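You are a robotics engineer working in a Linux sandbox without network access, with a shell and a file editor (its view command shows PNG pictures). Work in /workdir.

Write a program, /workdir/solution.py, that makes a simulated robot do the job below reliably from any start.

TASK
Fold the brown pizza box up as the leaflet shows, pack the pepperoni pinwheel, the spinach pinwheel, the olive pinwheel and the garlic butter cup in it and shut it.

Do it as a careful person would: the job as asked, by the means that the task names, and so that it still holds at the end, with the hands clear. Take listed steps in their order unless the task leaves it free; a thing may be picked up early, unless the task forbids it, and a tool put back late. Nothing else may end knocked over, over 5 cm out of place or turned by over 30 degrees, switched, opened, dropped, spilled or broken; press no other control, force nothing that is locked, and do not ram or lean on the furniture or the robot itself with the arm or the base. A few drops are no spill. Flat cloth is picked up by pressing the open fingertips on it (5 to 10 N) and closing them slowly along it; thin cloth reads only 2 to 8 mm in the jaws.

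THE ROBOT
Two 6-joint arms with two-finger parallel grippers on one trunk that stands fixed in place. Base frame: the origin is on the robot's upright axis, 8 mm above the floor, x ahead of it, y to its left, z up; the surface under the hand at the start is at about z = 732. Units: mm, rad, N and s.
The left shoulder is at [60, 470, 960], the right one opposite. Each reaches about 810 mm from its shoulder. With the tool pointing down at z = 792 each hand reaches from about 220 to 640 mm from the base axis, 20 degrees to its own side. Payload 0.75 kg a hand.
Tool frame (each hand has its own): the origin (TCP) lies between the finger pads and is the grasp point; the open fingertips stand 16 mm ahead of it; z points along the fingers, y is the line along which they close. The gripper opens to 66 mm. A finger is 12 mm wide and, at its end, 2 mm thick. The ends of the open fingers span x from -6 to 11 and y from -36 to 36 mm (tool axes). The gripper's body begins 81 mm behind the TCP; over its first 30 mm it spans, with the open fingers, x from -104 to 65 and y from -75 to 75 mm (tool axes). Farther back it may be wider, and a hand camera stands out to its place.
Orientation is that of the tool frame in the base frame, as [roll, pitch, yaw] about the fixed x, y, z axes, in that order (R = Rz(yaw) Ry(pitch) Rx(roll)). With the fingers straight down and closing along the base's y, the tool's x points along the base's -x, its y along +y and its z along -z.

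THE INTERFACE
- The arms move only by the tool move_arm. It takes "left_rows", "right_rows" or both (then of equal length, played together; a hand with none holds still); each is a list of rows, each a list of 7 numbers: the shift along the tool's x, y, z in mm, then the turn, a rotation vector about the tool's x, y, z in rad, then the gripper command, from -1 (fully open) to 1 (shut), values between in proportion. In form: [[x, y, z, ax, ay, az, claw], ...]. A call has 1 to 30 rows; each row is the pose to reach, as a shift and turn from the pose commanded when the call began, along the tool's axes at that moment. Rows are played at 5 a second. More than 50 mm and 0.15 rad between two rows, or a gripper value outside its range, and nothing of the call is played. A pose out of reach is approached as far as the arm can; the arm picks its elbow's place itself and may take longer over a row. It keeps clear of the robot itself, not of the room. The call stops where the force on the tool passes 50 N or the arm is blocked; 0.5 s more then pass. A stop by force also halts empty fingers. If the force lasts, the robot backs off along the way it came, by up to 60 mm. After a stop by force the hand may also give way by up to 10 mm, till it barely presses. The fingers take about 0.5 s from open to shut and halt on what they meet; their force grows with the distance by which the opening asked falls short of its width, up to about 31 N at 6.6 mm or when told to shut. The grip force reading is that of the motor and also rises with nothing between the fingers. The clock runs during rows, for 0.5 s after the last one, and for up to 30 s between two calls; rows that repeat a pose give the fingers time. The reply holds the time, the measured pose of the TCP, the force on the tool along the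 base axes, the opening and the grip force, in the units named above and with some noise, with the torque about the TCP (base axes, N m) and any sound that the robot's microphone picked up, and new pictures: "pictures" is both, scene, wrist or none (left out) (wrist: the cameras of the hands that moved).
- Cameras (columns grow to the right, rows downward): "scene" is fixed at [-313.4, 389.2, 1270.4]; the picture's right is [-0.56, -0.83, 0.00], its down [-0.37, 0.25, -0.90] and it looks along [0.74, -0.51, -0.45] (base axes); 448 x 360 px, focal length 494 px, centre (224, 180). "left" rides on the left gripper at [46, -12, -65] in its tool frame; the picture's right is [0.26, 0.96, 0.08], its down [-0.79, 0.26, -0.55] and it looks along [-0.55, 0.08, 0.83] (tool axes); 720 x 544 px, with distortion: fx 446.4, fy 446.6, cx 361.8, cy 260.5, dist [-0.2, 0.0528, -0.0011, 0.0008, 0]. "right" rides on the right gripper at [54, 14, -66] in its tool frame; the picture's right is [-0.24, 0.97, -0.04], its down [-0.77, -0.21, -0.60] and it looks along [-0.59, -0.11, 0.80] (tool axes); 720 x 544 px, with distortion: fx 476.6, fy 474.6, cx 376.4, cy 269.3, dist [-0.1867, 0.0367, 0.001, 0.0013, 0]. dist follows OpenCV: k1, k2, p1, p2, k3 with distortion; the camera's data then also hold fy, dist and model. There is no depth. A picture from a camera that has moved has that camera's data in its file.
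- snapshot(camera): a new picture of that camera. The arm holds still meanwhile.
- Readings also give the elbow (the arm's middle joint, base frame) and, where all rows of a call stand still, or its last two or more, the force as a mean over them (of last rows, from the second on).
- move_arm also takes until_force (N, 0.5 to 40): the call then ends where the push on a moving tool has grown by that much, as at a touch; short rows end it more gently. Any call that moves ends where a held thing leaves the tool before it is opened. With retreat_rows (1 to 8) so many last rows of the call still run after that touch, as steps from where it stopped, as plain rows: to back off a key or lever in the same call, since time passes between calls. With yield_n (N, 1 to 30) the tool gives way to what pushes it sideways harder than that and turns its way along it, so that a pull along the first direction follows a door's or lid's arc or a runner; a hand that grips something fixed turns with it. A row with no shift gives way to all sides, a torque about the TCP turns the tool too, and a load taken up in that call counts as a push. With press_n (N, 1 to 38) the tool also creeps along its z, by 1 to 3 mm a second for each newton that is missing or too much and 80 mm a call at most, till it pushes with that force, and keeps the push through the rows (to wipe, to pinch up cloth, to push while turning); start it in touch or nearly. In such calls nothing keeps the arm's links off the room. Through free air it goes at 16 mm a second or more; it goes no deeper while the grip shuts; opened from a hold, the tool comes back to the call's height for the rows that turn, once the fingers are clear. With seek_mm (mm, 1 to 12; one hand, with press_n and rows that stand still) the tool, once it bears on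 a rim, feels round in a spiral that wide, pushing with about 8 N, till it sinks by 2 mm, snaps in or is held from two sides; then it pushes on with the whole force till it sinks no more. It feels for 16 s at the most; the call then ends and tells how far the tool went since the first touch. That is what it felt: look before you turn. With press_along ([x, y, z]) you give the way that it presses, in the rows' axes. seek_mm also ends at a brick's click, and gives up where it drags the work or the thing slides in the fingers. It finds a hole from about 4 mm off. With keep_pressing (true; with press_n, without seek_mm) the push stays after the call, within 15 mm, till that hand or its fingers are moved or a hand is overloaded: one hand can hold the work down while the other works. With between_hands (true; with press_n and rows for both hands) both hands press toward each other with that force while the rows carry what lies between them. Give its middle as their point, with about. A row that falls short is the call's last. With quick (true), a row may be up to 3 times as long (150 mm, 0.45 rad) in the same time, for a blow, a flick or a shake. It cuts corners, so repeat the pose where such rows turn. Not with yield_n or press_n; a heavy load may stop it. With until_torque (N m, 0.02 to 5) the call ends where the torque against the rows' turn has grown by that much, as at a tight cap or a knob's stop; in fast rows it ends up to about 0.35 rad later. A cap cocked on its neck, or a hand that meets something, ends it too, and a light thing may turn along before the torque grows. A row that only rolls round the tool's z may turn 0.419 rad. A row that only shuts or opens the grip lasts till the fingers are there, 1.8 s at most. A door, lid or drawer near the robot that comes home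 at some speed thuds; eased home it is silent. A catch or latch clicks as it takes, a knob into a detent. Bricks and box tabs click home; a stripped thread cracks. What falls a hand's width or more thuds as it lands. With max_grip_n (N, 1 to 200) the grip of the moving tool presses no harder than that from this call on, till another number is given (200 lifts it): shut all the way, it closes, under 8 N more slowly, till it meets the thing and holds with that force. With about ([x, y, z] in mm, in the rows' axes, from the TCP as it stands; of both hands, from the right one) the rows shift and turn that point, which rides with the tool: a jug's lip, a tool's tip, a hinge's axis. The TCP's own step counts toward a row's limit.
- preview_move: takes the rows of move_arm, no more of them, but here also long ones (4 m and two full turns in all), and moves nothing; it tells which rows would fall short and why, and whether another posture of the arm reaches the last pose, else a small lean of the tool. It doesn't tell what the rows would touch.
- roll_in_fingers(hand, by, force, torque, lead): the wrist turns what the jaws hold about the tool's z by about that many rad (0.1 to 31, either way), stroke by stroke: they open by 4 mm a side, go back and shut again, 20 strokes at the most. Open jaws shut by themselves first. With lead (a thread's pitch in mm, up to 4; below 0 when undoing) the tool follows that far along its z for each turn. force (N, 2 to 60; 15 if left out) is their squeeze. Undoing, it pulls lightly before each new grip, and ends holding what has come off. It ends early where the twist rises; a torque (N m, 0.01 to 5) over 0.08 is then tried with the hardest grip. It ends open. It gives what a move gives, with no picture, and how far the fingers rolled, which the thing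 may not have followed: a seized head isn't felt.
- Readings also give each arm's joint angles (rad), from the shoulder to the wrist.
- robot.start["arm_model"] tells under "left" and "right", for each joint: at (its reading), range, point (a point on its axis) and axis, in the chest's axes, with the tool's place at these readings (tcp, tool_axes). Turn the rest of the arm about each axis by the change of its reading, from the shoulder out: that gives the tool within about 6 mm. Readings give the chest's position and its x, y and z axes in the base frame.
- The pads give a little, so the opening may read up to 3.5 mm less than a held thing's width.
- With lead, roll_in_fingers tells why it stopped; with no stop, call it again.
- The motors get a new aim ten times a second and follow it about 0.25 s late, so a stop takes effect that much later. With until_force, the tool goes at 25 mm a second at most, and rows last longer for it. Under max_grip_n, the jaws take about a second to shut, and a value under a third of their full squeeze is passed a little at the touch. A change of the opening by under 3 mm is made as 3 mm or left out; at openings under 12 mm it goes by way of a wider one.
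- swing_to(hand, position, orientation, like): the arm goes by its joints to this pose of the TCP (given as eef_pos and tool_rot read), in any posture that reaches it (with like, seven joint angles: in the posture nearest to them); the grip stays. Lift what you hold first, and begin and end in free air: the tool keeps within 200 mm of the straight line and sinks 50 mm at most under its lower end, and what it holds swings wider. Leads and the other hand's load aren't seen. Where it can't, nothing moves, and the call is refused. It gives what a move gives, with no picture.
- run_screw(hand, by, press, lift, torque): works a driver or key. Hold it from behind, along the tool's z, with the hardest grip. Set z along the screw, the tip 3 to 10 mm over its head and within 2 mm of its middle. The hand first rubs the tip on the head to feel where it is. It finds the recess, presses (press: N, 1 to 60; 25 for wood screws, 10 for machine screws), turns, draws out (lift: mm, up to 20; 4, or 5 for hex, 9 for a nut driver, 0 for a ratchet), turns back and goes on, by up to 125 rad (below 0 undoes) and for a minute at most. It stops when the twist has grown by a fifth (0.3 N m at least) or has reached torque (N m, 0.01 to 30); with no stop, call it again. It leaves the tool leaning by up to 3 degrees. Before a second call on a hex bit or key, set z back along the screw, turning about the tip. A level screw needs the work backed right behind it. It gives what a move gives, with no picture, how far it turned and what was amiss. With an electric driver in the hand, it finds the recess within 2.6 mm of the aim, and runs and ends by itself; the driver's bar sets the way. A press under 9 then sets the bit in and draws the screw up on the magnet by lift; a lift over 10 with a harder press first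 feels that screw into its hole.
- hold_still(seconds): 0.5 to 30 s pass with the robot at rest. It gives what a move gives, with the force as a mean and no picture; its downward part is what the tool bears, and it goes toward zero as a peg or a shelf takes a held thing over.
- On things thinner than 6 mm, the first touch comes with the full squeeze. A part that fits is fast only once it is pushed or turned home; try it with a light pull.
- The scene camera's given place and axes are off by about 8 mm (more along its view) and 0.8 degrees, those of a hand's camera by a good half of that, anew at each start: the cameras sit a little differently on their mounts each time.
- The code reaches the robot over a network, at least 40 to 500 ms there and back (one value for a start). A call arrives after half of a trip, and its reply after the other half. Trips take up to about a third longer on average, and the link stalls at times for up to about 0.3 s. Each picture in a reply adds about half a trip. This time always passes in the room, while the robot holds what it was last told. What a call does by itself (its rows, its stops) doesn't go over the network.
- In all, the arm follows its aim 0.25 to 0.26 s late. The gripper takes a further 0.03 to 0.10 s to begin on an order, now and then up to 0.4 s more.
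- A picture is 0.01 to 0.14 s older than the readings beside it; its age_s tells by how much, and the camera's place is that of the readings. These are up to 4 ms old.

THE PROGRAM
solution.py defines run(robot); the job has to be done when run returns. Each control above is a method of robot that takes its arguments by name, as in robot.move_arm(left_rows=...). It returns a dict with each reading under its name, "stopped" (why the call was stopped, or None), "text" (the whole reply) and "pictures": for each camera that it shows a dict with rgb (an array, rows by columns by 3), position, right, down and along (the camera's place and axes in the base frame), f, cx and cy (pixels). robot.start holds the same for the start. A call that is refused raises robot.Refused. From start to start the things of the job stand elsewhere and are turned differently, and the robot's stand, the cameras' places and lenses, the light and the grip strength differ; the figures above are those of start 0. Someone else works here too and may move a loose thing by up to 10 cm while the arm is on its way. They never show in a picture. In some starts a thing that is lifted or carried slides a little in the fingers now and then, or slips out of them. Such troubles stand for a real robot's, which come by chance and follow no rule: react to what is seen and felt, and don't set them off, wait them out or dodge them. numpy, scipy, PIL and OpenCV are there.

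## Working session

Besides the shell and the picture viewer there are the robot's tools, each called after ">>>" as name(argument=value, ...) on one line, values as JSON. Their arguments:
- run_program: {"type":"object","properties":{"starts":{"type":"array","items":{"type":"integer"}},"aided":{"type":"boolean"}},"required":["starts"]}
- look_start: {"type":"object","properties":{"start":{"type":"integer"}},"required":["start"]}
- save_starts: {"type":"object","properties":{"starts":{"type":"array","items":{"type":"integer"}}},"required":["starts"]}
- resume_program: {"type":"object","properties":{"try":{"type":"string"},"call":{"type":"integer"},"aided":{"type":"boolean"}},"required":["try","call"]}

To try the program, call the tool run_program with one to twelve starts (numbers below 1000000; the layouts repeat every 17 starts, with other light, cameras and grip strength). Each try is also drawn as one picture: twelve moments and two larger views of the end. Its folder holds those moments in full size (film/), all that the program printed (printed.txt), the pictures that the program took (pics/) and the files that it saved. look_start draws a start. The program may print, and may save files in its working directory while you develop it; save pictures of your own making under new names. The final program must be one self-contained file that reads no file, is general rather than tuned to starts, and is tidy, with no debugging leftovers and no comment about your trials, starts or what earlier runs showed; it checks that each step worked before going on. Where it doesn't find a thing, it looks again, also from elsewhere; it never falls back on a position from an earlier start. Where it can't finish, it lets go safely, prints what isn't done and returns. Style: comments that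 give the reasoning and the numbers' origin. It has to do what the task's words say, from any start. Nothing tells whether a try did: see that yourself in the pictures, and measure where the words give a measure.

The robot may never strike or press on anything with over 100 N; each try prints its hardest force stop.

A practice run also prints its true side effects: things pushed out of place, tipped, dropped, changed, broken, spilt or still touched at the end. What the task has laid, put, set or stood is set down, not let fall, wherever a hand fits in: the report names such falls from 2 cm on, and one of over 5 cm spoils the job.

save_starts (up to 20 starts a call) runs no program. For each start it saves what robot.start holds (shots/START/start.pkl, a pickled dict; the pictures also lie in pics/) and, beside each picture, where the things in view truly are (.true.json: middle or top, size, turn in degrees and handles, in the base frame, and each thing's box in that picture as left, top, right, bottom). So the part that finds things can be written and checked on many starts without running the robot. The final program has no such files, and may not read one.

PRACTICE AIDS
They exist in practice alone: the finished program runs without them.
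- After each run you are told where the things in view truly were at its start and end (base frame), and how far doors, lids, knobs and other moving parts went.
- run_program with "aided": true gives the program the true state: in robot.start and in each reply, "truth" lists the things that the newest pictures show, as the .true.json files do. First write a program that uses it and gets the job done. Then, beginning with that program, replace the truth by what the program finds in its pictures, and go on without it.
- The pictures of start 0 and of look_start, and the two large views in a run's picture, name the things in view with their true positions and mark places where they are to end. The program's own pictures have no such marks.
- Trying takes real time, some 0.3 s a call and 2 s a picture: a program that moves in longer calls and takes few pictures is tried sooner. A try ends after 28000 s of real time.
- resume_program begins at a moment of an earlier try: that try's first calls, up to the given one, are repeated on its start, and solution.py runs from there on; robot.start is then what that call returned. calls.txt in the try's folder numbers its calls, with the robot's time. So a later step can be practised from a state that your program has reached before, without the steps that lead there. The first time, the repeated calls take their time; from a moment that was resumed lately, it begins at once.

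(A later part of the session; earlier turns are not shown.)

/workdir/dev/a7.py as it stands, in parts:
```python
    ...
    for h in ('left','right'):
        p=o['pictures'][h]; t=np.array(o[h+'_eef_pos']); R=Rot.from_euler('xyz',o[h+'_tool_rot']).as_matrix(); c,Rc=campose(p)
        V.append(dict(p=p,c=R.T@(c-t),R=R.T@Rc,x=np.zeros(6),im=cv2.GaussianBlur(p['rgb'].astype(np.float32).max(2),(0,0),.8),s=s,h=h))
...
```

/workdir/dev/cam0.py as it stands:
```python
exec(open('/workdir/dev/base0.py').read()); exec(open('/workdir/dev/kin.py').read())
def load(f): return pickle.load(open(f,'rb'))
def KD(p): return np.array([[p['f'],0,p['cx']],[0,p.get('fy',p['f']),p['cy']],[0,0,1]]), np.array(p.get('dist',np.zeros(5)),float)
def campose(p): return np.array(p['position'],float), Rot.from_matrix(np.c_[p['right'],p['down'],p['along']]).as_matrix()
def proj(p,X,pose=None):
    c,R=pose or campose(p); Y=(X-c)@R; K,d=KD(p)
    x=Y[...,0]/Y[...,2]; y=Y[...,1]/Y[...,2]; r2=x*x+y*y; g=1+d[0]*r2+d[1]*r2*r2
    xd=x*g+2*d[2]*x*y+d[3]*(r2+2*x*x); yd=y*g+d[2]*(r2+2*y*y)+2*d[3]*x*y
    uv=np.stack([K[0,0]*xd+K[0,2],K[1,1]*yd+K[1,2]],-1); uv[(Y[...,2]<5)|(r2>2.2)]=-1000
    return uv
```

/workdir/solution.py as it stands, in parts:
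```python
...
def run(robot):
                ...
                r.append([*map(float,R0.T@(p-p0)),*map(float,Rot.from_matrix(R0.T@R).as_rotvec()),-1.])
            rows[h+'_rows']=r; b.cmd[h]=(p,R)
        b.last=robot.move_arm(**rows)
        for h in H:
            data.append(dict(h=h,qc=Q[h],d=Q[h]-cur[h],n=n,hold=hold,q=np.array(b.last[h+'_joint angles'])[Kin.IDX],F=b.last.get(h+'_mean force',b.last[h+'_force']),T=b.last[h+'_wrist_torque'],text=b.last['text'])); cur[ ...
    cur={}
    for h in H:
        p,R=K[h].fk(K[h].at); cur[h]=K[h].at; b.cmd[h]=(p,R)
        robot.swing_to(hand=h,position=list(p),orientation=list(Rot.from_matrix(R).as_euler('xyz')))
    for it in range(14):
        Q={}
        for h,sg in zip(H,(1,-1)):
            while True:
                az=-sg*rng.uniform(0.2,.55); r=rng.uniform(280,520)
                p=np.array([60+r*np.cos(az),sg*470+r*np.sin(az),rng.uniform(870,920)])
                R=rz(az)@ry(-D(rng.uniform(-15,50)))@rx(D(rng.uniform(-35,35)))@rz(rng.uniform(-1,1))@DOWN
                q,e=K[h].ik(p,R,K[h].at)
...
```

```bash
cd /workdir
mkdir -p src && cat > src/10_geom.py <<'E'
import cv2
import numpy as np
from scipy.optimize import least_squares
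from scipy.spatial.transform import Rotation

HANDS = ("left", "right")
X, Y, Z = np.eye(3)


class Failed(Exception):
    """A step could not be finished; the text says which."""


# --------------------------------------------------------------------------- geometry

def vec(*values):
    return np.array(values, float)


def unit(v):
    return v / (np.linalg.norm(v, axis=-1, keepdims=True) + 1e-12)


def sin(degrees):
    return np.sin(np.radians(degrees))


def cos(degrees):
    return np.cos(np.radians(degrees))


def rot(rotvec):
    return cv2.Rodrigues(np.asarray(rotvec, float))[0]


def turn(axis, degrees):
    return rot(np.asarray(axis, float) * np.radians(degrees))


def rotvec(matrix):
    return Rotation.from_matrix(matrix).as_rotvec()


def frame(axes=np.eye(3), origin=(0, 0, 0)):
    """A rigid pose as a 4 x 4 matrix."""
    pose = np.eye(4)
    pose[:3, :3], pose[:3, 3] = axes, origin
    return pose


def shift(by):
    return frame(origin=by)


def inverse(pose):
    return frame(pose[:3, :3].T, -pose[:3, :3].T @ pose[:3, 3])


def apply(pose, points):
    return np.asarray(points, float) @ pose[:3, :3].T + pose[:3, 3]


def nudge(change):
    """A small pose change from three shifts in mm and three turns in mrad."""
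    return frame(rot(change[3:6] / 1000), change[:3])


def hinge(point, axis, degrees):
    """The turn about a line."""
    axes = turn(axis, degrees)
    return frame(axes, point - axes @ point)


def pointing(along, camera_side):
    """Tool axes with the fingers along one direction and the camera toward another."""
    z = unit(np.asarray(along, float))
    y = unit(np.cross(z, camera_side))
    return np.column_stack([np.cross(y, z), y, z])


E
cat > src/20_arm.py <<'E'
# --------------------------------------------------------------------------- arms

OPEN = 66.0
TIP = vec(3, 0, 16.2)  # middle of the shut fingertips in the tool frame


def tip_at(point, axes, side=0.0):
    """The tool pose that puts a fingertip, `side` mm along the tool's y, on a point."""
    return frame(axes, np.asarray(point, float) - axes @ (TIP + side * Y))


class Arm:
    """Kinematics of one arm, with the errors of its joints.

    Joint angles are always as the motors read them. `read_pose` is the pose that the robot
    would report for them, `pose` the true one, which differs by the joints' zero offsets.
    """

    JOINTS = [0, 1, 3, 4, 5, 6]  # the third of the seven readings is a dummy
    # A joint stops short of its command by sag * load + direction * (drag + load_drag * |load|),
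    # in rad, with the load of gravity in N m. Fitted to free moves; the rest is about 1 mm.
    SAG = vec(0, 3.2, 1.6, 12, 2.5, 0) / 1000
    DRAG = vec(2.8, 9, 5.3, 1.9, 4, 2) / 1000
    LOAD_DRAG = vec(0, 1.4, 0.5, 2.2, 0, 0) / 1000
    STIFFNESS = vec(150, 195, 300, 50, 120, 30)  # N m / rad, from pressing on the table

    def __init__(self, name, start):
        model, chest = start["arm_model"][name], np.array(start["chest position"])
        self.name = name
        self.zero = np.array(model["at"])[self.JOINTS]
        self.limits = np.array(model["range"])[self.JOINTS] + [0.08, -0.08]
        self.limits[2, 0] = 0.3  # the elbow is straight at 0.2 rad
        self.points = np.array(model["point"])[self.JOINTS] + chest
        self.axes = unit(np.array(model["axis"])[self.JOINTS])
        self.tool = frame(rot(rotvec(np.array(model["tool_axes"]).T)), model["tcp"] + chest)
        self.offsets = np.zeros(6)
        self.read(start)
        self.command = self.read_pose(self.q)  # the pose that the robot was last told
        self.aim = self.q.copy()  # where the joints are meant to be
        self.heading = np.zeros(6)  # which way each joint went last, -1 to 1
        self.trim = np.zeros(6)  # what the friction model has lately been found to miss
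        self.push = np.zeros(3)  # the force that the tool is meant to exert
        self.opening = OPEN

    def read(self, reply):
        read = frame(Rotation.from_euler("xyz", reply[self.name + "_tool_rot"]).as_matrix(),
                     reply[self.name + "_eef_pos"])
        # The pose is reported more finely than the angles, so these are refined from it.
        angles = np.array(reply[self.name + "_joint angles"])[self.JOINTS]
        self.q = self._solve(read, angles, limited=False)[0]
        self.gap = reply[self.name + "_finger_gap"]

    def _chain(self, q):
        """The tool's pose, and each joint's point and axis."""
        axes, origin, points, directions = np.eye(3), np.zeros(3), [], []
        for point, axis, angle in zip(self.points, self.axes, q - self.zero):
            points.append(axes @ point + origin)
            directions.append(axes @ axis)
            axes = axes @ rot(axis * angle)
            origin = points[-1] - axes @ point
        return frame(axes, origin) @ self.tool, np.array(points), np.array(directions)

    def read_pose(self, q):
        return self._chain(q)[0]

    def pose(self, q=None):
        return self.read_pose((self.q if q is None else q) + self.offsets)

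    def _solve(self, target, q, limited=True):
        lever = 200  # mm from wrist to tool: weighs turns against shifts
        for _ in range(40):
            pose, points, axes = self._chain(q)
            error = np.r_[target[:3, 3] - pose[:3, 3], lever * rotvec(target[:3, :3] @ pose[:3, :3].T)]
            if np.linalg.norm(error) < 0.05:
                break
            jacobian = np.vstack([np.cross(axes, pose[:3, 3] - points).T, lever * axes.T])
            step = np.linalg.solve(jacobian.T @ jacobian + 30 * np.eye(6), jacobian.T @ error)
            q = q + step / max(1, np.abs(step).max() / 0.4)
            if limited:
                q = np.clip(q, *self.limits.T)
        return q, np.linalg.norm(error)

    def solve(self, target, near=None):
        """Joint angles for a true pose, and by how many mm they miss it."""
        if near is not None:
            q, miss = self._solve(target, near + self.offsets)
            return q - self.offsets, miss
        for roll in (0, 2, -2):
            q, miss = self.solve(target, vec(0.7, 0.4, 1.2, 0, 1.2, roll))
            if miss < 0.1:
                break
        return q, miss

    def lead(self, q, heading, push):
        """How far the command has to lie beyond q to get there and exert this force."""
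        pose, points, axes = self._chain(q)
        # Upper arm, forearm and hand: the last joint that bears each, its kg and its middle.
        links = ((1, 0.8, 0.4 * points[1] + 0.6 * points[2]), (2, 0.75, 0.4 * points[2] + 0.6 * points[4]),
                 (5, 0.95, apply(pose, (15, 0, -125))))
        load = sum(9.81e-3 * mass * np.cross(axes, middle - points)[:, 2] * (np.arange(6) <= last)
                   for last, mass, middle in links)
        torque = np.cross(axes, apply(pose, TIP) - points) @ push / 1000
        return self.SAG * load + heading * (self.DRAG + self.LOAD_DRAG * np.abs(load)) + torque / self.STIFFNESS


class Way:
    """A way for one arm from where it is meant to be, as steps of joint angles, opening and force."""

    def __init__(self, arm):
        self.arm = arm
        self.steps = [np.r_[arm.aim, arm.opening, arm.push]]

    def _add(self, angles, opening, push):
        before = self.steps[-1][6:]
        after = np.r_[before[0] if opening is None else opening, before[1:] if push is None else push]
        for count, q in enumerate(angles, 1):
            self.steps.append(np.r_[q, before + (after - before) * count / len(angles)])
        return self

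    def _reach(self, pose, near):
        q, miss = self.arm.solve(pose, near)
        if miss > 3:
            raise Failed(f"the {self.arm.name} hand cannot reach {pose[:3, 3].round()}")
        return q

    def line(self, pose, speed=100, opening=None, push=None):
        """Straight to a true pose at so many mm/s; a turn counts by what it moves at 120 mm."""
        q = self.steps[-1][:6]
        begin = self.arm.pose(q)
        move, spin = pose[:3, 3] - begin[:3, 3], rotvec(begin[:3, :3].T @ pose[:3, :3])
        count = int(max(np.linalg.norm(move), 120 * np.linalg.norm(spin)) * ROWS_PER_S / speed) + 1
        angles = []
        for part in np.arange(1, count + 1) / count:
            q = self._reach(frame(begin[:3, :3] @ rot(spin * part), begin[:3, 3] + move * part), q)
            angles.append(q)
        return self._add(angles, opening, push)

    def swing(self, pose, opening=None):
        """By the joints to a true pose; for free air, where the wrist may have to unwind."""
        begin, end = self.steps[-1][:6], self._reach(pose, None)
        count = int(np.abs(end - begin).max() / 0.1) + 1
        return self._add(np.linspace(begin, end, count + 1)[1:], opening, np.zeros(3))

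    def stay(self, rows=2, opening=None, push=None):
        return self._add([self.steps[-1][:6]] * rows, opening, push)

    def by(self, move, speed=100, opening=None, push=None):
        return self.line(shift(move) @ self.end, speed, opening, push)

    @property
    def end(self):
        return self.arm.pose(self.steps[-1][:6])


ROWS_PER_S, ROWS_PER_CALL = 5, 30


class Rig:
    """Plays ways on the robot and keeps the arms' readings."""

    def __init__(self, robot):
        self.robot = robot
        self.arms = {name: Arm(name, robot.start) for name in HANDS}
        self.reply = robot.start
        self.heard = ""

    def _take(self, reply):
        self.reply = reply
        self.heard += reply["text"]
        for arm in self.arms.values():
            arm.read(reply)

    def anchor(self, arm, rise=3):
        """Rows are relative to a command that is never reported; an absolute move makes it known."""
        target = shift(rise * Z) @ arm.read_pose(arm.q)
        angles = Rotation.from_matrix(target[:3, :3]).as_euler("xyz")
        self._take(self.robot.swing_to(hand=arm.name, position=target[:3, 3].tolist(), orientation=angles.tolist(),
                                       like=np.insert(arm.q, 2, 0).tolist()))
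        arm.command, arm.aim, arm.trim, arm.push = target, arm.q.copy(), np.zeros(6), np.zeros(3)

    @staticmethod
    def _commands(way, length):
        """The commands, as joint angles and opening, that make the arm follow a way."""
        arm, steps = way.arm, way.steps + way.steps[-1:] * (length - len(way.steps))
        commands = [np.r_[arm._solve(arm.command, arm.aim, limited=False)[0], arm.opening]]
        for before, step in zip(steps, steps[1:]):
            change = step[:6] - before[:6]
            arm.heading = np.clip(arm.heading + change / 0.002, -1, 1)
            arm.trim = arm.trim * np.exp(-np.abs(change).max() / 0.3)
            commands.append(np.r_[step[:6] + arm.lead(step[:6], arm.heading, step[7:]) + arm.trim, step[6]])
        arm.aim, arm.opening, arm.push = steps[-1][:6], steps[-1][6], steps[-1][7:]
        return np.array(commands)

    def play(self, *ways, **options):
        """Plays one way, or one for each arm together."""
        length = max(len(way.steps) for way in ways)
        commands = {way.arm: self._commands(way, length) for way in ways}
        rows = {arm: [] for arm in commands}
        for index in range(1, length):
            jumps = [inverse(arm.read_pose(c[index - 1, :6])) @ arm.read_pose(c[index, :6])
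                     for arm, c in commands.items()]
            # A row may be 50 mm and 0.15 rad long.
            parts = 1 + int(max(max(np.linalg.norm(jump[:3, 3]) / 45, np.linalg.norm(rotvec(jump[:3, :3])) / 0.14)
                                for jump in jumps))
            for arm, c in commands.items():
                rows[arm] += [(arm.read_pose(row[:6]), row[6])
                              for row in np.linspace(c[index - 1], c[index], parts + 1)[1:]]
        for first in range(0, len(rows[ways[0].arm]), ROWS_PER_CALL):
            call = {}
            for arm in rows:
                batch, back = rows[arm][first:first + ROWS_PER_CALL], inverse(arm.command)
                call[arm.name + "_rows"] = [
                    np.r_[(back @ pose)[:3, 3], rotvec((back @ pose)[:3, :3]),
                          np.clip(1 - 2 * opening / OPEN, -1, 1)].tolist() for pose, opening in batch]
                arm.command = batch[-1][0]
            self._take(self.robot.move_arm(**call, **options))
            if self.reply["stopped"] or "out of reach" in self.reply["text"]:
                raise Failed(self.reply["text"])

    def settle(self, arm, within=0.8):
        """In free air, corrects what is left between where the fingertips are and are meant to be."""
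        for _ in range(3):
            if np.linalg.norm(apply(arm.pose(), TIP) - apply(arm.pose(arm.aim), TIP)) < within:
                return
            error = arm.aim - arm.q
            # A joint that has gone too far has to cross its dead band before it comes back.
            back = (error * arm.heading < 0) & (np.abs(error) > 0.002)
            arm.heading = np.where(back, 0.7 * np.sign(error), arm.heading)
            arm.trim = np.where(back, 0, arm.trim + error)
            self.play(Way(arm).stay(1))


E
cat > src/30_cam.py <<'E'
# --------------------------------------------------------------------------- cameras

def sample(image, pixels, outside=0):
    return cv2.remap(image, np.asarray(pixels, np.float32).reshape(len(pixels), -1, 2), None, cv2.INTER_LINEAR,
                     borderValue=outside).reshape(pixels.shape[:-1] + image.shape[2:])


def peak(profiles):
    """For each row of odd length: the place of its maximum from the middle, to a fraction, and its height."""
    rows, index = np.arange(len(profiles)), profiles[:, 1:-1].argmax(1) + 1
    before, top, after = (profiles[rows, index + k] for k in (-1, 0, 1))
    fraction = np.clip(0.5 * (before - after) / (before - 2 * top + after - 1e-9), -1, 1)
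    return index + fraction - profiles.shape[1] // 2, top


def reported_pose(picture):
    axes = np.column_stack([picture["right"], picture["down"], picture["along"]])
    return frame(rot(rotvec(axes)), picture["position"])


class View:
    """One picture with its lens and the camera's pose."""

    def __init__(self, picture):
        self.rgb = cv2.GaussianBlur(picture["rgb"].astype(np.float32), (0, 0), 0.8)
        self.focal = vec(picture["f"], picture.get("fy", picture["f"]))
        self.centre = vec(picture["cx"], picture["cy"])
        self.dist = np.array(picture.get("dist", np.zeros(5)), float)
        self.pose = reported_pose(picture)
        logs = np.log(self.rgb + 8)
        self.warmth = logs[..., 0] - logs[..., 2]  # tells brown card from the grey table, in shade too
        self.light = logs.mean(2)
        self.blind = np.zeros(self.light.shape, np.float32)

    def project(self, points, pose=None):
        local = apply(inverse(self.pose if pose is None else pose), points)
        x, y = (local[..., k] / np.maximum(local[..., 2], 1) for k in (0, 1))
        k1, k2, p1, p2 = self.dist[:4]
        r2 = np.minimum(x * x + y * y, 2.5)  # the lens model holds no farther out
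        gain = 1 + k1 * r2 + k2 * r2 * r2
        bent = np.stack([x * gain + 2 * p1 * x * y + p2 * (r2 + 2 * x * x),
                         y * gain + 2 * p2 * x * y + p1 * (r2 + 2 * y * y)], -1)
        return np.clip(bent * self.focal + self.centre, -5000, 5000)

    def across(self, points, tangents, pose=None):
        """The pixels of points on edges, and the unit normals of those edges in the picture."""
        pixels = self.project(points, pose)
        along = unit(self.project(points + 0.2 * tangents, pose) - pixels)
        return pixels, np.column_stack([along[:, 1], -along[:, 0]])


def finger_outline(side, gap):
    """Points and tangents on the three edges that outline a fingertip for its camera (tool frame).

    The corners and slopes were fitted to pictures of the fingers from many camera mounts.
    """
    near, far = vec(8, gap / 2 + 0.15, 16.2), vec(-2, gap / 2 + 0.15, 16.2)
    edges = ((far + 36 * vec(-0.34, 0.09, -1), far, 14), (far, near, 8),
             (near + 2 * Y, near + 2 * Y + 30 * vec(0.22, 0.41, -1), 14))
    points = np.vstack([a + (b - a) * np.linspace(0.1, 0.9, count)[:, None] for a, b, count in edges])
    tangents = np.vstack([np.tile(unit(b - a), (count, 1)) for a, b, count in edges])
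    return points * (1, side, 1), tangents * (1, side, 1) * side


def finger_hull(side, gap):
    """Points that span one finger (tool frame)."""
    return np.array([(x, side * (gap / 2 + y), TIP[2] - back) for back in np.linspace(0, 60, 7)
                     for x in (-2 - 0.34 * back - 0.5 * max(0, back - 40), 8 + 0.22 * back)
                     for y in (0.09 * back, 2 + 0.41 * back)])


class HandCamera:
    """A hand's camera and how it sits on the tool."""

    def __init__(self, rig, arm):
        self.rig, self.arm = rig, arm
        self.reported_mount = inverse(arm.read_pose(arm.q)) @ reported_pose(rig.reply["pictures"][arm.name])
        self.mount = self.reported_mount

    def view(self, picture):
        view = View(picture)
        view.camera, view.gap = self, self.arm.gap
        view.q = self.arm._solve(view.pose @ inverse(self.reported_mount), self.arm.q, limited=False)[0]
        self.place(view)
        return view

    def place(self, view):
        """Gives a view the true pose of its camera and masks the fingers in it."""
        view.pose = self.arm.pose(view.q) @ self.mount
        view.blind[:] = 0
        for side in (1, -1):
            corners = view.project(finger_hull(side, view.gap), self.mount).astype(np.int32)
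            for first in range(0, len(corners) - 4, 4):
                cv2.fillConvexPoly(view.blind, cv2.convexHull(corners[first:first + 8]), 1)
        view.blind = cv2.dilate(view.blind, np.ones((11, 11), np.uint8))

    def look(self):
        return self.view(self.rig.robot.snapshot(camera=self.arm.name)["pictures"][self.arm.name])

    def finger_edges(self, view):
        """Where the fingertips' outlines are in a picture: points, their pixels and the edges' normals."""
        found = []
        for side in (1, -1):
            points, tangents = finger_outline(side, view.gap)
            pixels, normals = view.across(points, tangents, self.mount)
            # The reported mount is off by up to 10 mm, which is 50 px at the fingertips.
            moved = pixels + np.mgrid[-56:57:2, -56:57:2].reshape(2, -1).T[:, None]
            contrast = sample(view.light, moved + 4 * normals) - sample(view.light, moved - 4 * normals)
            pixels = moved[np.clip(contrast, -0.5, 0.5).sum(1).argmax()]
            profiles = sample(view.rgb.max(2), pixels[:, None] + normals[:, None] * np.arange(-12, 13)[:, None])
            offset, height = peak(profiles[:, 2:] - profiles[:, :-2])
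            clear = height > 15
            found.append((points[clear], (pixels + normals * offset[:, None])[clear], normals[clear]))
        return [np.vstack(part) for part in zip(*found)]


E
cat > src/40_box.py <<'E'
# --------------------------------------------------------------------------- the box

# The box's frame: the origin is the middle of its floor, half way through the card; x points to
# the side that is far from the robot, y to the front wall, z up. All figures are those of the
# flat blank, measured in rectified pictures.
HALF_CARD = 1.5
SIDE, SIDE_EDGE = 91.0, 141.5
EAR = 93.5
FRONT, WALL_TOP, INNER, INNER_EDGE = 97.0, 147.3, 154.4, 202.0
BACK, LID, FLAP, FLAP_EDGE = -97.0, -147.5, -329.0, -371.0
WING, WING_EDGE = 86.3, 128.2


def _panels():
    """Name: (parent, a point on the crease, its axis, the convex outline, the outline's cut edges)."""
    def band(x0, y0, x1, y1):
        return [(-x0, y0), (x0, y0), (x1, y1), (-x1, y1)]

    panels = {
        "floor": (None, (0, 0), X, band(SIDE, BACK, SIDE, FRONT), ()),
        "front": ("floor", (0, FRONT), X, band(92.5, FRONT, 92.5, WALL_TOP), (1, 3)),
        "top": ("front", (0, WALL_TOP), X, band(88, WALL_TOP, 88, INNER), ()),
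        "inner": ("top", (0, INNER), X, band(88, INNER, 85.5, INNER_EDGE), (1, 2, 3)),
        "back": ("floor", (0, BACK), -X, band(SIDE, BACK, SIDE, LID), (1, 3)),
        "lid": ("back", (0, LID), -X, band(WING, LID, WING, FLAP), ()),
        "flap": ("lid", (0, FLAP), -X, band(81, FLAP, 70, FLAP_EDGE), (1, 2, 3)),
    }
    for name, s in (("far", 1), ("near", -1)):
        half = {
            "side": ("floor", (SIDE, 0), -s * Y, [(SIDE, -EAR), (SIDE_EDGE, -EAR), (SIDE_EDGE, EAR), (SIDE, EAR)], (1,)),
            "front ear": (name + " side", (0, EAR), X,
                          [(94, EAR), (139.3, EAR), (139.3, 133), (130, 152), (94, 152)], (1, 2, 3, 4)),
            "back ear": (name + " side", (0, -EAR), -X,
                         [(94, -EAR), (139.3, -EAR), (139.3, -131), (130, -150), (94, -150)], (1, 2, 3, 4)),
            "wing": ("lid", (WING, 0), -s * Y, [(WING, -322), (WING, -152.5), (101, -160), (112, -171), (121, -185),
                                                (WING_EDGE, -200), (WING_EDGE, -305.7)], (1, 2, 3, 4, 5, 6)),
        }
        for part, (parent, point, axis, outline, cuts) in half.items():
            panels[f"{name} {part}"] = (parent, (s * point[0], point[1]), axis, [(s * x, y) for x, y in outline], cuts)
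    return panels


class Panel:
    def __init__(self, parent, point, axis, outline, cuts):
        self.parent, self.point, self.axis, self.cuts = parent, vec(*point, 0), axis, cuts
        self.corners = np.array([(x, y, 0.0) for x, y in outline])
        self.sides = np.roll(self.corners, -1, 0) - self.corners
        normals = unit(np.cross(self.sides, Z))
        self.normals = normals * np.sign(((self.corners - self.corners.mean(0)) * normals).sum(1))[:, None]

    def outside_by(self, points):
        """How far points in the panel's plane lie outside its outline; below 0 inside."""
        return (points @ self.normals.T - (self.corners * self.normals).sum(1)).max(-1)


PANELS = {name: Panel(*data) for name, data in _panels().items()}


class Box:
    """Where the box stands, and how far each crease is folded, in degrees."""

    def __init__(self, pose, angles=None):
        self.pose = pose
        self.angles = dict(angles or dict.fromkeys(PANELS, 0.0))

    def folded(self, **angles):
        return Box(self.pose, {**self.angles, **angles})

    def panel(self, name):
        """The pose that takes a panel from the flat blank to where it is."""
        panel = PANELS[name]
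        if panel.parent is None:
            return self.pose
        return self.panel(panel.parent) @ hinge(panel.point, panel.axis, self.angles[name])


E
cat > dev/dbg.py <<'E'
import pickle, zlib
np.set_printoptions(precision=1, suppress=True, linewidth=200)
TN={'left side':'far side','right side':'near side','left front ear':'far front ear','right front ear':'near front ear','left back ear':'far back ear','right back ear':'near back ear','front wall':'front','wall top':'top','inner wall':'inner','back wall':'back','lid':'lid','left lid wing':'far wing','right lid wing':'near wing','lid flap':'flap'}
AB={'far side':'fS','near side':'nS','far front ear':'fFE','near front ear':'nFE','far back ear':'fBE','near back ear':'nBE','far wing':'fW','near wing':'nW'}
def true_box(truth, prev=None):
    T={t['name']:t for t in truth}; ang=dict(prev.angles) if prev else dict.fromkeys(PANELS,0.)
    for a,b in TN.items():
        if 'brown pizza box '+a in T: ang[b]=T['brown pizza box '+a]['now']
    if 'brown pizza box' in T:
        b=T['brown pizza box']; pose=frame(turn(Z,b['yaw']-180),b['centre']); tilt=b['tilt']
    else: pose=prev.pose if prev else np.eye(4); tilt=-1
    B=Box(pose,ang); B.tilt=tilt; B.seen=[b for a,b in TN.items() if 'brown pizza box '+a in T]
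    return B
class Spy:
    """Wraps the robot: logs every reply, keeps the truth."""
    def __init__(s, robot):
        s.r=robot; s.start=robot.start; s.Refused=robot.Refused; s.n=0; s.log=[]; s.tb=None; s.last=robot.start; s.note('start',{},robot.start); s.n=0
    def note(s,name,kw,o):
        s.n+=1
        if o.get('truth'): s.tb=true_box(o['truth'],s.tb); s.truth=o['truth']
        if 'clock' in o: s.last=o
        odd=[l for l in o['text'].split('\n') if not l.startswith(('left_','right_','chest','clock','left joints','right joints','taken','pictures'))]
        if odd: print('   #',s.n,odd)
    def __getattr__(s,name):
        def f(**kw):
            o=getattr(s.r,name)(**kw); s.note(name,kw,o); return o
        return f
    def say(s,tag=''):
        b=s.tb
        if b is None: print(f'[{s.n} {s.last["clock"]:.0f}s] {tag}'); return
        print(f'[{s.n} {s.last["clock"]:.0f}s] {tag} |',*b.pose[:3,3].astype(int),'yaw %.0f'%np.degrees(rotvec(b.pose[:3,:3])[2]),f'tilt {b.tilt}' if b.tilt else '',' '.join(f'{AB.get(k,k)}{"=" if k in b.seen else "?"}{v:.0f}' for k,v in b.angles.items() if abs(v)>.7))
E
cat > dev/cal_tmp.py <<'E'
def flat_edges(view, pose, rng):
    P=[];N=[]
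    for name,pn in PANELS.items():
        for i in pn.cuts:
            if name in ('front','back') or ('ear' in name and i==4): continue
            n=max(1,int(np.linalg.norm(pn.sides[i])/5))
            for f in (np.arange(n)+.5)/n:
                p=pn.corners[i]+pn.sides[i]*f
                if name=='inner' and i==2:
                    if 30<abs(p[0])<70:
                        if not 36<abs(p[0])<64: continue
                        p=p+3*Y
                P.append(p); N.append(pn.normals[i])
    P=apply(pose,P); N=np.array(N)@pose[:3,:3].T
    P[:,2]+=np.where(((view.pose[:3,3]-P)*N).sum(1)>0,-1.5,1.5)
    uv,n=view.across(P,np.cross(Z,N)); n*=np.sign(((view.project(P+N*.5)-uv)*n).sum(1))[:,None]
    g=uv[:,None]+n[:,None]*np.arange(-rng,rng+1.)[:,None]
    pr=sample(view.warmth,g); bad=sample(view.blind,g,1)
    d=(pr[:,:-2]-pr[:,2:])*((bad[:,:-2]+bad[:,2:])==0); off,hh=peak(d); ok=(hh>.05)&(bad[:,rng-3:rng+4].sum(1)==0)
    return apply(inverse(pose),P[ok]),(uv+n*off[:,None])[ok],n[ok]
def calibrate(rig,cams,pose):
    views=[]
    for h,sg in (('right',-1),('left',1)):
        arm=rig.arms[h]; oth=rig.arms['left' if h=='right' else 'right']
        rig.play(Way(oth).swing(frame(pointing(-Z,-X),(330,-sg*450,960))))
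        for tv,lean,side,roll,dist in ((0,20,0,-150,330),(40,45,20,-80,280),(0,0,0,0,330),(-40,40,-20,70,280),(0,50,0,140,330)):
            tgt=apply(pose,(0,tv+(60 if h=='left' else -20),0)); az=np.degrees(np.arctan2(tgt[1]-sg*470,tgt[0]-60))
            for extra in (0,10,20,30):
                R=turn(Z,az)@turn(Y,-lean-extra)@turn(X,side)@turn(Z,roll)@pointing(-Z,-X)
                m=cams[h].mount; T=frame(R,tgt-R@m[:3,2]*dist-R@m[:3,3])
                if arm.solve(T)[1]<.1 and T[2,3]>pose[2,3]+70: break
            else: print('skip',h,roll); continue
            rig.play(Way(arm).swing(T).stay(1)); views.append(cams[h].look())
    FE=[v.camera.finger_edges(v) for v in views]
    x=np.zeros(28); pose0=pose
    def unpack(x):
        for i,h in enumerate(HANDS):
            rig.arms[h].offsets=x[12*i:12*i+6]/1000; cams[h].mount=cams[h].reported_mount@nudge(x[12*i+6:12*i+12])
        return pose0@nudge(np.r_[x[24:27],0,0,x[27]])
    sig=np.r_[np.tile([8,6,6,25,25,25,3.5,3.5,3.5,6,6,6],2),50,50,50,100]
    for rng,sc in ((50,15),(30,6),(16,3),(8,1.5),(5,.7)):
        E=[flat_edges(v,pose,rng) for v in views]
        def res(x):
            B=unpack(x); out=[x/sig*sc*2]
            for v,(P,m,n),(Pf,mf,nf) in zip(views,E,FE):
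                out.append(((v.project(apply(B,P),v.camera.arm.pose(v.q)@v.camera.mount)-m)*n).sum(1))
                out.append(((v.project(Pf,v.camera.mount)-mf)*nf).sum(1)*.3)
            return np.concatenate(out)
        r=least_squares(res,x,loss='soft_l1',f_scale=sc,max_nfev=12); x=r.x; pose=unpack(x)
        for v in views: v.camera.place(v)
    print('cal med %.2f'%np.median(abs(r.fun)),x[:12],x[12:24],x[24:],[len(e[0]) for e in E])
    print('CAL=',x[:24].round(2).tolist()); print('POSE=',pose.round(5).tolist())
    return pose
def setup(robot,CAL=None):
    spy=Spy(robot); rig=Rig(spy)
    if 'left' not in rig.reply['pictures'] or 'right' not in rig.reply['pictures']:
        rig.reply=dict(rig.reply,pictures={h:spy.snapshot(camera=h)['pictures'][h] for h in HANDS})
    cams={h:HandCamera(rig,rig.arms[h]) for h in HANDS}
    for i,h in enumerate(HANDS):
        rig.arms[h].opening=rig.arms[h].gap
        rig.anchor(rig.arms[h])
        if CAL: x=np.array(CAL); rig.arms[h].offsets=x[12*i:12*i+6]/1000; cams[h].mount=cams[h].reported_mount@nudge(x[12*i+6:12*i+12])
    return spy,rig,cams
E
cat > dev/e5.py <<'E'
def run(robot):
    spy,rig,cams=setup(robot); L,R=rig.arms['left'],rig.arms['right']
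    B=calibrate(rig,cams,spy.tb.pose); spy.say('cal')
    def rep(t,a,side=0):
        spy.say(f"{t} tip {apply(inverse(B)@a.pose(),TIP+side*Y)} aim {apply(inverse(B)@a.pose(a.aim),TIP+side*Y)} F {np.array(spy.last[a.name+'_force'])}")
    ax=pointing((.25,-.5,-.83),Y)
    rig.play(Way(L).swing(B@tip_at((-10,70,60),ax)).line(B@tip_at((-10,70,10),ax))); rep('above',L)
    rig.play(Way(L).line(B@tip_at((-10,70,1.5),ax),30).stay(3,push=-15*Z)); rep('hold',L)
    be=30; ax=pointing((-sin(be),0,-cos(be)),-Y); side=33*np.sign(ax[0,1])
    P=lambda u,w:B@tip_at((u,-60,w),ax,side)
    rig.play(Way(R).swing(P(150,120)).line(P(150,10))); rep('above',R,side)
    rig.settle(R); rep('settled',R,side)
    rig.play(Way(R).line(P(150,-.5),30).stay(2,push=-3*Z)); rep('down',R,side)
    for u,w,f in ((144,-.5,3),(140,-.5,3),(136,-.5,3),(133,-.5,3),(133,3,0),(132,8,0),(130,14,0),(126,21,0),(120,28,0),(112,34,0),(102,38,0),(92,40,0),(82,40,0)):
        rig.play(Way(R).line(P(u,w),20,push=-f*Z),**({'pictures':'both'} if u in(133,130,120,92) else {})); rep('push',R,side)
    for u,w in ((100,40),(120,40),(150,40)):
        rig.play(Way(R).line(P(u,w),40)); rep('back',R,side)
    spy.hold_still(seconds=5); spy.say('wait'); spy.snapshot(camera='scene'); spy.say('pic')
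E
cat > mk <<'E'
#!/bin/bash
# ./mk dev/exp.py : src + debug helpers + experiment -> solution.py
cd /workdir; cat src/*.py dev/dbg.py dev/cal_tmp.py "$@" > solution.py
cat >> solution.py <<'F'
_run=run
def run(robot):
    import traceback
    try: _run(robot)
    except Exception: traceback.print_exc(file=__import__('sys').stdout)
    print(' '*3500)
F
python3 -c "import ast;ast.parse(open('/workdir/solution.py').read())"
E
chmod +x mk; ./mk dev/e5.py; cat > pr <<'E'
#!/bin/bash
# print the newest run's output
cd /workdir; n=$(ls runs | tail -1 | cut -d_ -f1); for d in runs/${n}_*; do echo "== $d"; sed 's/  */ /g; s/\[ /[/g' $d/printed.txt | grep -v '^ *$' | grep -E "${1:-.}" | cut -c1-${2:-400}; done; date
E
chmod +x pr
```

```text
(no output)
```

>>> run_program(starts=[5], aided=true)

```text
start 5: the program ran to its end; ended at 98 s after 33 calls; force stops 0; side effects: side order is still touched; picture: runs/007_start5/film.png
truly, at the start (base frame, mm): brown pizza box middle [326.0, -90.0, 751.0], turned -173.0 degrees; pepperoni pinwheel middle [278.0, 136.0, 760.0], turned 138.0 degrees; brown pizza box inside top [326.0, -92.0, 753.0], turned -173.0 degrees; spinach pinwheel middle [554.0, 134.0, 760.0], turned -94.0 degrees; olive pinwheel middle [535.0, -58.0, 760.0], turned 17.0 degrees; garlic butter cup middle [529.0, 31.0, 760.0], turned -4.0 degrees; brown pizza box left side middle [442.0, -77.0, 751.0], turned to 0.0 degrees (shut 90.0, open 0.0); brown pizza box left back ear middle [456.0, -198.0, 751.0], turned to 0.0 degrees (shut 90.0, open 0.0); brown pizza box back wall middle [340.0, -212.0, 751.0], turned to -0.0 degrees (shut 90.0, open 0.0); brown pizza box left front ear middle [428.0, 45.0, 751.0], turned to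 -0.0 degrees (shut 90.0, open 0.0); brown pizza box front wall middle [312.0, 31.0, 751.0], turned to -0.0 degrees (shut 90.0, open 0.0); brown pizza box right side middle [210.0, -104.0, 751.0], turned to -0.0 degrees (shut 90.0, open 0.0); brown pizza box inner wall middle [306.0, 88.0, 751.0], turned to 0.0 degrees (shut 90.0, open 0.0); brown pizza box right back ear middle [224.0, -225.0, 751.0], turned to 0.0 degrees (shut 90.0, open 0.0); brown pizza box left lid wing middle [460.0, -319.0, 751.0], turned to 0.0 degrees (shut 90.0, open 0.0); brown pizza box lid middle [353.0, -328.0, 751.0], turned to 0.0 degrees (shut 90.0, open 0.0)
truly, at the end (base frame, mm): brown pizza box middle [330.0, -98.0, 751.0], turned -173.0 degrees; pepperoni pinwheel middle [278.0, 136.0, 760.0], turned 138.0 degrees; brown pizza box inside top [331.0, -100.0, 753.0], turned -173.0 degrees; spinach pinwheel middle [554.0, 134.0, 760.0], turned -94.0 degrees; olive pinwheel middle [535.0, -58.0, 760.0], turned 17.0 degrees; garlic butter cup middle [529.0, 31.0, 760.0], turned -4.0 degrees; brown pizza box front wall middle [315.0, 23.0, 751.0], turned to 0.0 degrees (shut 90.0, open 0.0); brown pizza box wall top middle [312.0, 52.0, 751.0], turned to -0.0 degrees (shut 90.0, open 0.0); brown pizza box inner wall middle [308.0, 80.0, 751.0], turned to -0.0 degrees (shut 90.0, open 0.0); brown pizza box right front ear middle [199.0, 9.0, 751.0], turned to 0.0 degrees (shut 90.0, open 0.0); brown pizza box right side middle [214.0, -113.0, 751.0], turned to 0.0 degrees (shut 90.0, open 0.0); brown pizza box left front ear middle [431.0, 38.0, 751.0], turned to 0.0 degrees (shut 90.0, open 0.0); brown pizza box left side middle [447.0, -84.0, 751.0], turned to 0.0 degrees (shut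 90.0, open 0.0); brown pizza box back wall middle [345.0, -220.0, 751.0], turned to 0.0 degrees (shut 90.0, open 0.0); brown pizza box lid flap middle [374.0, -447.0, 751.0], turned to 0.0 degrees (shut 90.0, open 0.0); brown pizza box right back ear middle [229.0, -234.0, 751.0], turned to 0.0 degrees (shut 90.0, open 0.0)
truly, parts that move: brown pizza box left side turns from 90 (shut) to 0 (open) degrees: 0 at the start, 0 to 0 on the way, 0 at the end; brown pizza box left back ear turns from 90 (shut) to 0 (open) degrees: 0 at the start, 0 to 0 on the way, 0 at the end; brown pizza box back wall turns from 90 (shut) to 0 (open) degrees: -0 at the start, -0 to -0 on the way, 0 at the end; brown pizza box left front ear turns from 90 (shut) to 0 (open) degrees: -0 at the start, -0 to -0 on the way, 0 at the end; brown pizza box front wall turns from 90 (shut) to 0 (open) degrees: -0 at the start, -0 to -0 on the way, 0 at the end; brown pizza box right side turns from 90 (shut) to 0 (open) degrees: -0 at the start, -0 to -0 on the way, 0 at the end; brown pizza box inner wall turns from 90 (shut) to 0 (open) degrees: 0 at the start, 0 to 0 on the way, -0 at the end; brown pizza box right back ear turns from 90 (shut) to 0 (open) degrees: 0 at the start, 0 to 0 on the way, 0 at the end
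```

```bash
/workdir/pr
```

```text
== runs/007_start5
cal med 0.33 [-17.2 -3.6 1.8 30.7 34.7 -38.2 3.4 -2.9 -0.5 7.8 -2.7 -0.5] [5.7 -0.3 -1. 11.9 -7.7 103.1 1.8 0.9 1.5 -7.2 -1.3 0.3] [-2.3 1.8 2.6 -2. ] [122, 98, 132, 160, 171, 122, 274, 204, 170, 159]
CAL= [-17.17, -3.6, 1.82, 30.69, 34.7, -38.19, 3.39, -2.92, -0.54, 7.78, -2.69, -0.46, 5.72, -0.3, -0.96, 11.87, -7.66, 103.15, 1.79, 0.91, 1.5, -7.16, -1.28, 0.34]
POSE= [[0.99278, -0.11993, 0.0, 323.48646], [0.11993, 0.99278, 0.0, -88.51607], [0.0, 0.0, 1.0, 753.57087], [0.0, 0.0, 0.0, 1.0]]
[30 84s] cal | 326 -90 751 yaw 7 
[32 96s] above tip [-10.2 69.9 12.7] aim [-10. 70. 10.] F [-1.1 3. 6.1] | 326 -92 751 yaw 7 
[33 98s] hold tip [-8.3 63.9 11.9] aim [-10. 70. 1.5] F [-3.1 3.8 24.9] | 330 -98 751 yaw 7 
Traceback (most recent call last):
 File "solution.py", line 620, in run
 try: _run(robot)
 ~~~~^^^^^^^
 File "solution.py", line 609, in run
 rig.play(Way(R).swing(P(150,120)).line(P(150,10))); rep('above',R,side)
 ~~~~~~~~~~~~^^^^^^^^^^^^
 File "solution.py", line 220, in swing
 begin, end = self.steps[-1][:6], self._reach(pose, None)
 ~~~~~~~~~~~^^^^^^^^^^^^
 File "solution.py", line 203, in _reach
 raise Failed(f"the {self.arm.name} hand cannot reach {pose[:3, 3].round()}")
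<run_path>.Failed: the right hand cannot reach [459. -130. 904.]
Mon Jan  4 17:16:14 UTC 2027
```

View /workdir/runs/007_start5/film.png

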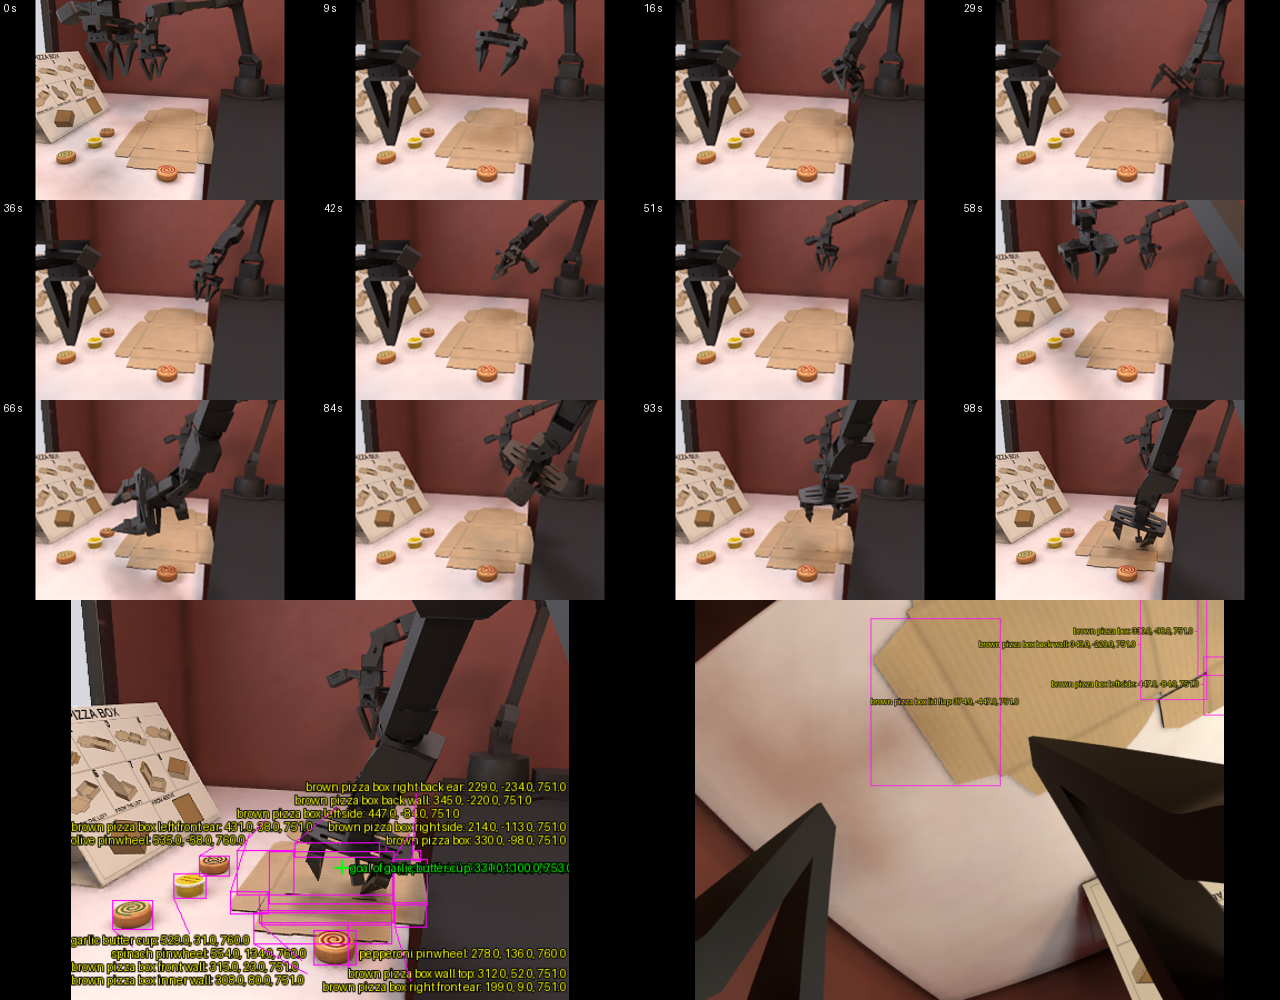

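```bash
cd /workdir && cat > dev/s5.py <<'E'
CAL= [-17.17, -3.6, 1.82, 30.69, 34.7, -38.19, 3.39, -2.92, -0.54, 7.78, -2.69, -0.46, 5.72, -0.3, -0.96, 11.87, -7.66, 103.15, 1.79, 0.91, 1.5, -7.16, -1.28, 0.34]
POSE= [[0.99278, -0.11993, 0.0, 323.48646], [0.11993, 0.99278, 0.0, -88.51607], [0.0, 0.0, 1.0, 753.57087], [0.0, 0.0, 0.0, 1.0]]
E
cat > dev/e5.py <<'E'
def run(robot):
    spy,rig,cams=setup(robot,CAL); L,R=rig.arms['left'],rig.arms['right']
    B=np.array(POSE); spy.snapshot(camera='scene'); t0=spy.tb.pose
    def rep(t,a,side=0):
        spy.say(f"{t} tip {apply(inverse(B)@a.pose(),TIP+side*Y)} aim {apply(inverse(B)@a.pose(a.aim),TIP+side*Y)} F {np.array(spy.last[a.name+'_force'])}")
    ax=pointing((.25,-.5,-.83),Y)
    rig.play(Way(L).swing(B@tip_at((-20,70,60),ax),0).line(B@tip_at((-20,70,10),ax))); rep('above',L)
    rig.play(Way(L).line(B@tip_at((-20,70,1.5),ax),30).stay(3,push=-15*Z)); rep('hold',L)
    B=shift(spy.tb.pose[:3,3]-t0[:3,3])@B
    be=30; ax=pointing((-sin(be),0,-cos(be)),-Y); side=33*np.sign(ax[0,1])
    P=lambda u,w:B@tip_at((u,-75,w),ax,side)
    rig.play(Way(R).swing(shift((-50,-80,0))@P(150,90)).line(P(150,10))); rep('above',R,side)
    rig.settle(R); rep('settled',R,side)
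    rig.play(Way(R).line(P(150,-.5),30).stay(2,push=-3*Z)); rep('down',R,side)
    for u,w,f in ((144,-.5,3),(140,-.5,3),(136,-.5,3),(133,-.5,3),(133,3,0),(132,8,0),(130,14,0),(126,21,0),(120,28,0),(112,34,0),(102,38,0),(92,40,0),(82,40,0)):
        rig.play(Way(R).line(P(u,w),20,push=-f*Z),**({'pictures':'both'} if u in(133,130,120,92) else {})); rep('push',R,side)
    for u,w in ((100,40),(120,40),(150,40)):
        rig.play(Way(R).line(P(u,w),40)); rep('back',R,side)
    spy.hold_still(seconds=5); spy.say('wait'); spy.snapshot(camera='scene'); spy.say('pic')
E
./mk dev/s5.py dev/e5.py
```

```text
(no output)
```

>>> resume_program(try="runs/007_start5", call=30, aided=true)

```text
start 5: the program ran to its end; ended at 98 s after 8 calls; force stops 0; side effects: side order is still touched; picture: runs/008_start5/film.png
truly, at the start (base frame, mm): brown pizza box middle [326.0, -90.0, 751.0], turned -173.0 degrees; pepperoni pinwheel middle [278.0, 136.0, 760.0], turned 138.0 degrees; brown pizza box inside top [326.0, -92.0, 753.0], turned -173.0 degrees; spinach pinwheel middle [554.0, 134.0, 760.0], turned -94.0 degrees; olive pinwheel middle [535.0, -58.0, 760.0], turned 17.0 degrees; garlic butter cup middle [529.0, 31.0, 760.0], turned -4.0 degrees; brown pizza box left side middle [442.0, -77.0, 751.0], turned to 0.0 degrees (shut 90.0, open 0.0); brown pizza box left back ear middle [456.0, -198.0, 751.0], turned to 0.0 degrees (shut 90.0, open 0.0); brown pizza box back wall middle [340.0, -212.0, 751.0], turned to -0.0 degrees (shut 90.0, open 0.0); brown pizza box left front ear middle [428.0, 45.0, 751.0], turned to -0.0 degrees (shut 90.0, open 0.0); brown pizza box front wall middle [312.0, 31.0, 751.0], turned to -0.0 degrees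 (shut 90.0, open 0.0); brown pizza box right side middle [210.0, -104.0, 751.0], turned to -0.0 degrees (shut 90.0, open 0.0); brown pizza box inner wall middle [306.0, 88.0, 751.0], turned to 0.0 degrees (shut 90.0, open 0.0); brown pizza box right back ear middle [224.0, -225.0, 751.0], turned to 0.0 degrees (shut 90.0, open 0.0); brown pizza box left lid wing middle [460.0, -319.0, 751.0], turned to 0.0 degrees (shut 90.0, open 0.0); brown pizza box lid middle [353.0, -328.0, 751.0], turned to 0.0 degrees (shut 90.0, open 0.0)
truly, at the end (base frame, mm): brown pizza box middle [327.0, -93.0, 751.0], turned -174.0 degrees; pepperoni pinwheel middle [278.0, 136.0, 760.0], turned 138.0 degrees; brown pizza box inside top [328.0, -95.0, 753.0], turned -174.0 degrees; spinach pinwheel middle [554.0, 134.0, 760.0], turned -94.0 degrees; olive pinwheel middle [535.0, -58.0, 760.0], turned 17.0 degrees; garlic butter cup middle [529.0, 31.0, 760.0], turned -4.0 degrees; brown pizza box front wall middle [314.0, 29.0, 751.0], turned to 0.0 degrees (shut 90.0, open 0.0); brown pizza box wall top middle [310.0, 57.0, 751.0], turned to -0.0 degrees (shut 90.0, open 0.0); brown pizza box right front ear middle [197.0, 16.0, 751.0], turned to 0.0 degrees (shut 90.0, open 0.0); brown pizza box inner wall middle [307.0, 85.0, 751.0], turned to -0.0 degrees (shut 90.0, open 0.0); brown pizza box right side middle [211.0, -106.0, 751.0], turned to 0.0 degrees (shut 90.0, open 0.0); brown pizza box left front ear middle [430.0, 42.0, 751.0], turned to 0.0 degrees (shut 90.0, open 0.0); brown pizza box left side middle [444.0, -80.0, 751.0], turned to 0.0 degrees (shut 90.0, open 0.0); brown pizza box back wall middle [341.0, -214.0, 751.0], turned to 0.0 degrees (shut 90.0, open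 0.0); brown pizza box lid flap middle [367.0, -442.0, 751.0], turned to 0.0 degrees (shut 90.0, open 0.0); brown pizza box right back ear middle [225.0, -227.0, 751.0], turned to 0.0 degrees (shut 90.0, open 0.0)
truly, parts that move: brown pizza box left side turns from 90 (shut) to 0 (open) degrees: 0 at the start, 0 to 0 on the way, 0 at the end; brown pizza box left back ear turns from 90 (shut) to 0 (open) degrees: 0 at the start, 0 to 0 on the way, 0 at the end; brown pizza box back wall turns from 90 (shut) to 0 (open) degrees: -0 at the start, -0 to -0 on the way, 0 at the end; brown pizza box left front ear turns from 90 (shut) to 0 (open) degrees: -0 at the start, -0 to -0 on the way, 0 at the end; brown pizza box front wall turns from 90 (shut) to 0 (open) degrees: -0 at the start, -0 to -0 on the way, 0 at the end; brown pizza box right side turns from 90 (shut) to 0 (open) degrees: -0 at the start, -0 to -0 on the way, 0 at the end; brown pizza box inner wall turns from 90 (shut) to 0 (open) degrees: 0 at the start, 0 to 0 on the way, -0 at the end; brown pizza box right back ear turns from 90 (shut) to 0 (open) degrees: 0 at the start, 0 to 0 on the way, 0 at the end
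```

```bash
/workdir/pr; tail -5 /workdir/runs/007_start5/calls.txt
```

```text
== runs/008_start5
[7 96s] above tip [-20.7 73.7 7.7] aim [-20. 70. 10.] F [-2.1 4.7 2.8] | 326 -90 751 yaw 7 
[8 98s] hold tip [-19.1 69.2 2.7] aim [-20. 70. 1.5] F [-1.1 1.1 22.4] | 327 -93 751 yaw 6 
Traceback (most recent call last):
 File "solution.py", line 623, in run
 try: _run(robot)
 ~~~~^^^^^^^
 File "solution.py", line 612, in run
 rig.play(Way(R).swing(shift((-50,-80,0))@P(150,90)).line(P(150,10))); rep('above',R,side)
 ~~~~~~~~~~~~~~~~~~~~~~~~~~~~~~~~~~~~~~~~~~~~~~~^^^^^^^^^^^
 File "solution.py", line 214, in line
 q = self._reach(frame(begin[:3, :3] @ rot(spin * part), begin[:3, 3] + move * part), q)
 File "solution.py", line 203, in _reach
 raise Failed(f"the {self.arm.name} hand cannot reach {pose[:3, 3].round()}")
<run_path>.Failed: the right hand cannot reach [462. -147. 794.]
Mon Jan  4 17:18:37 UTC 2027
29 83.8 s move_arm
30 84.0 s snapshot
31 93.2 s move_arm
32 95.7 s move_arm
33 97.5 s move_arm
```

```bash
cd /workdir && sed -i 's/be=30/be=15/' dev/e5.py && ./mk dev/s5.py dev/e5.py
```

```text
(no output)
```

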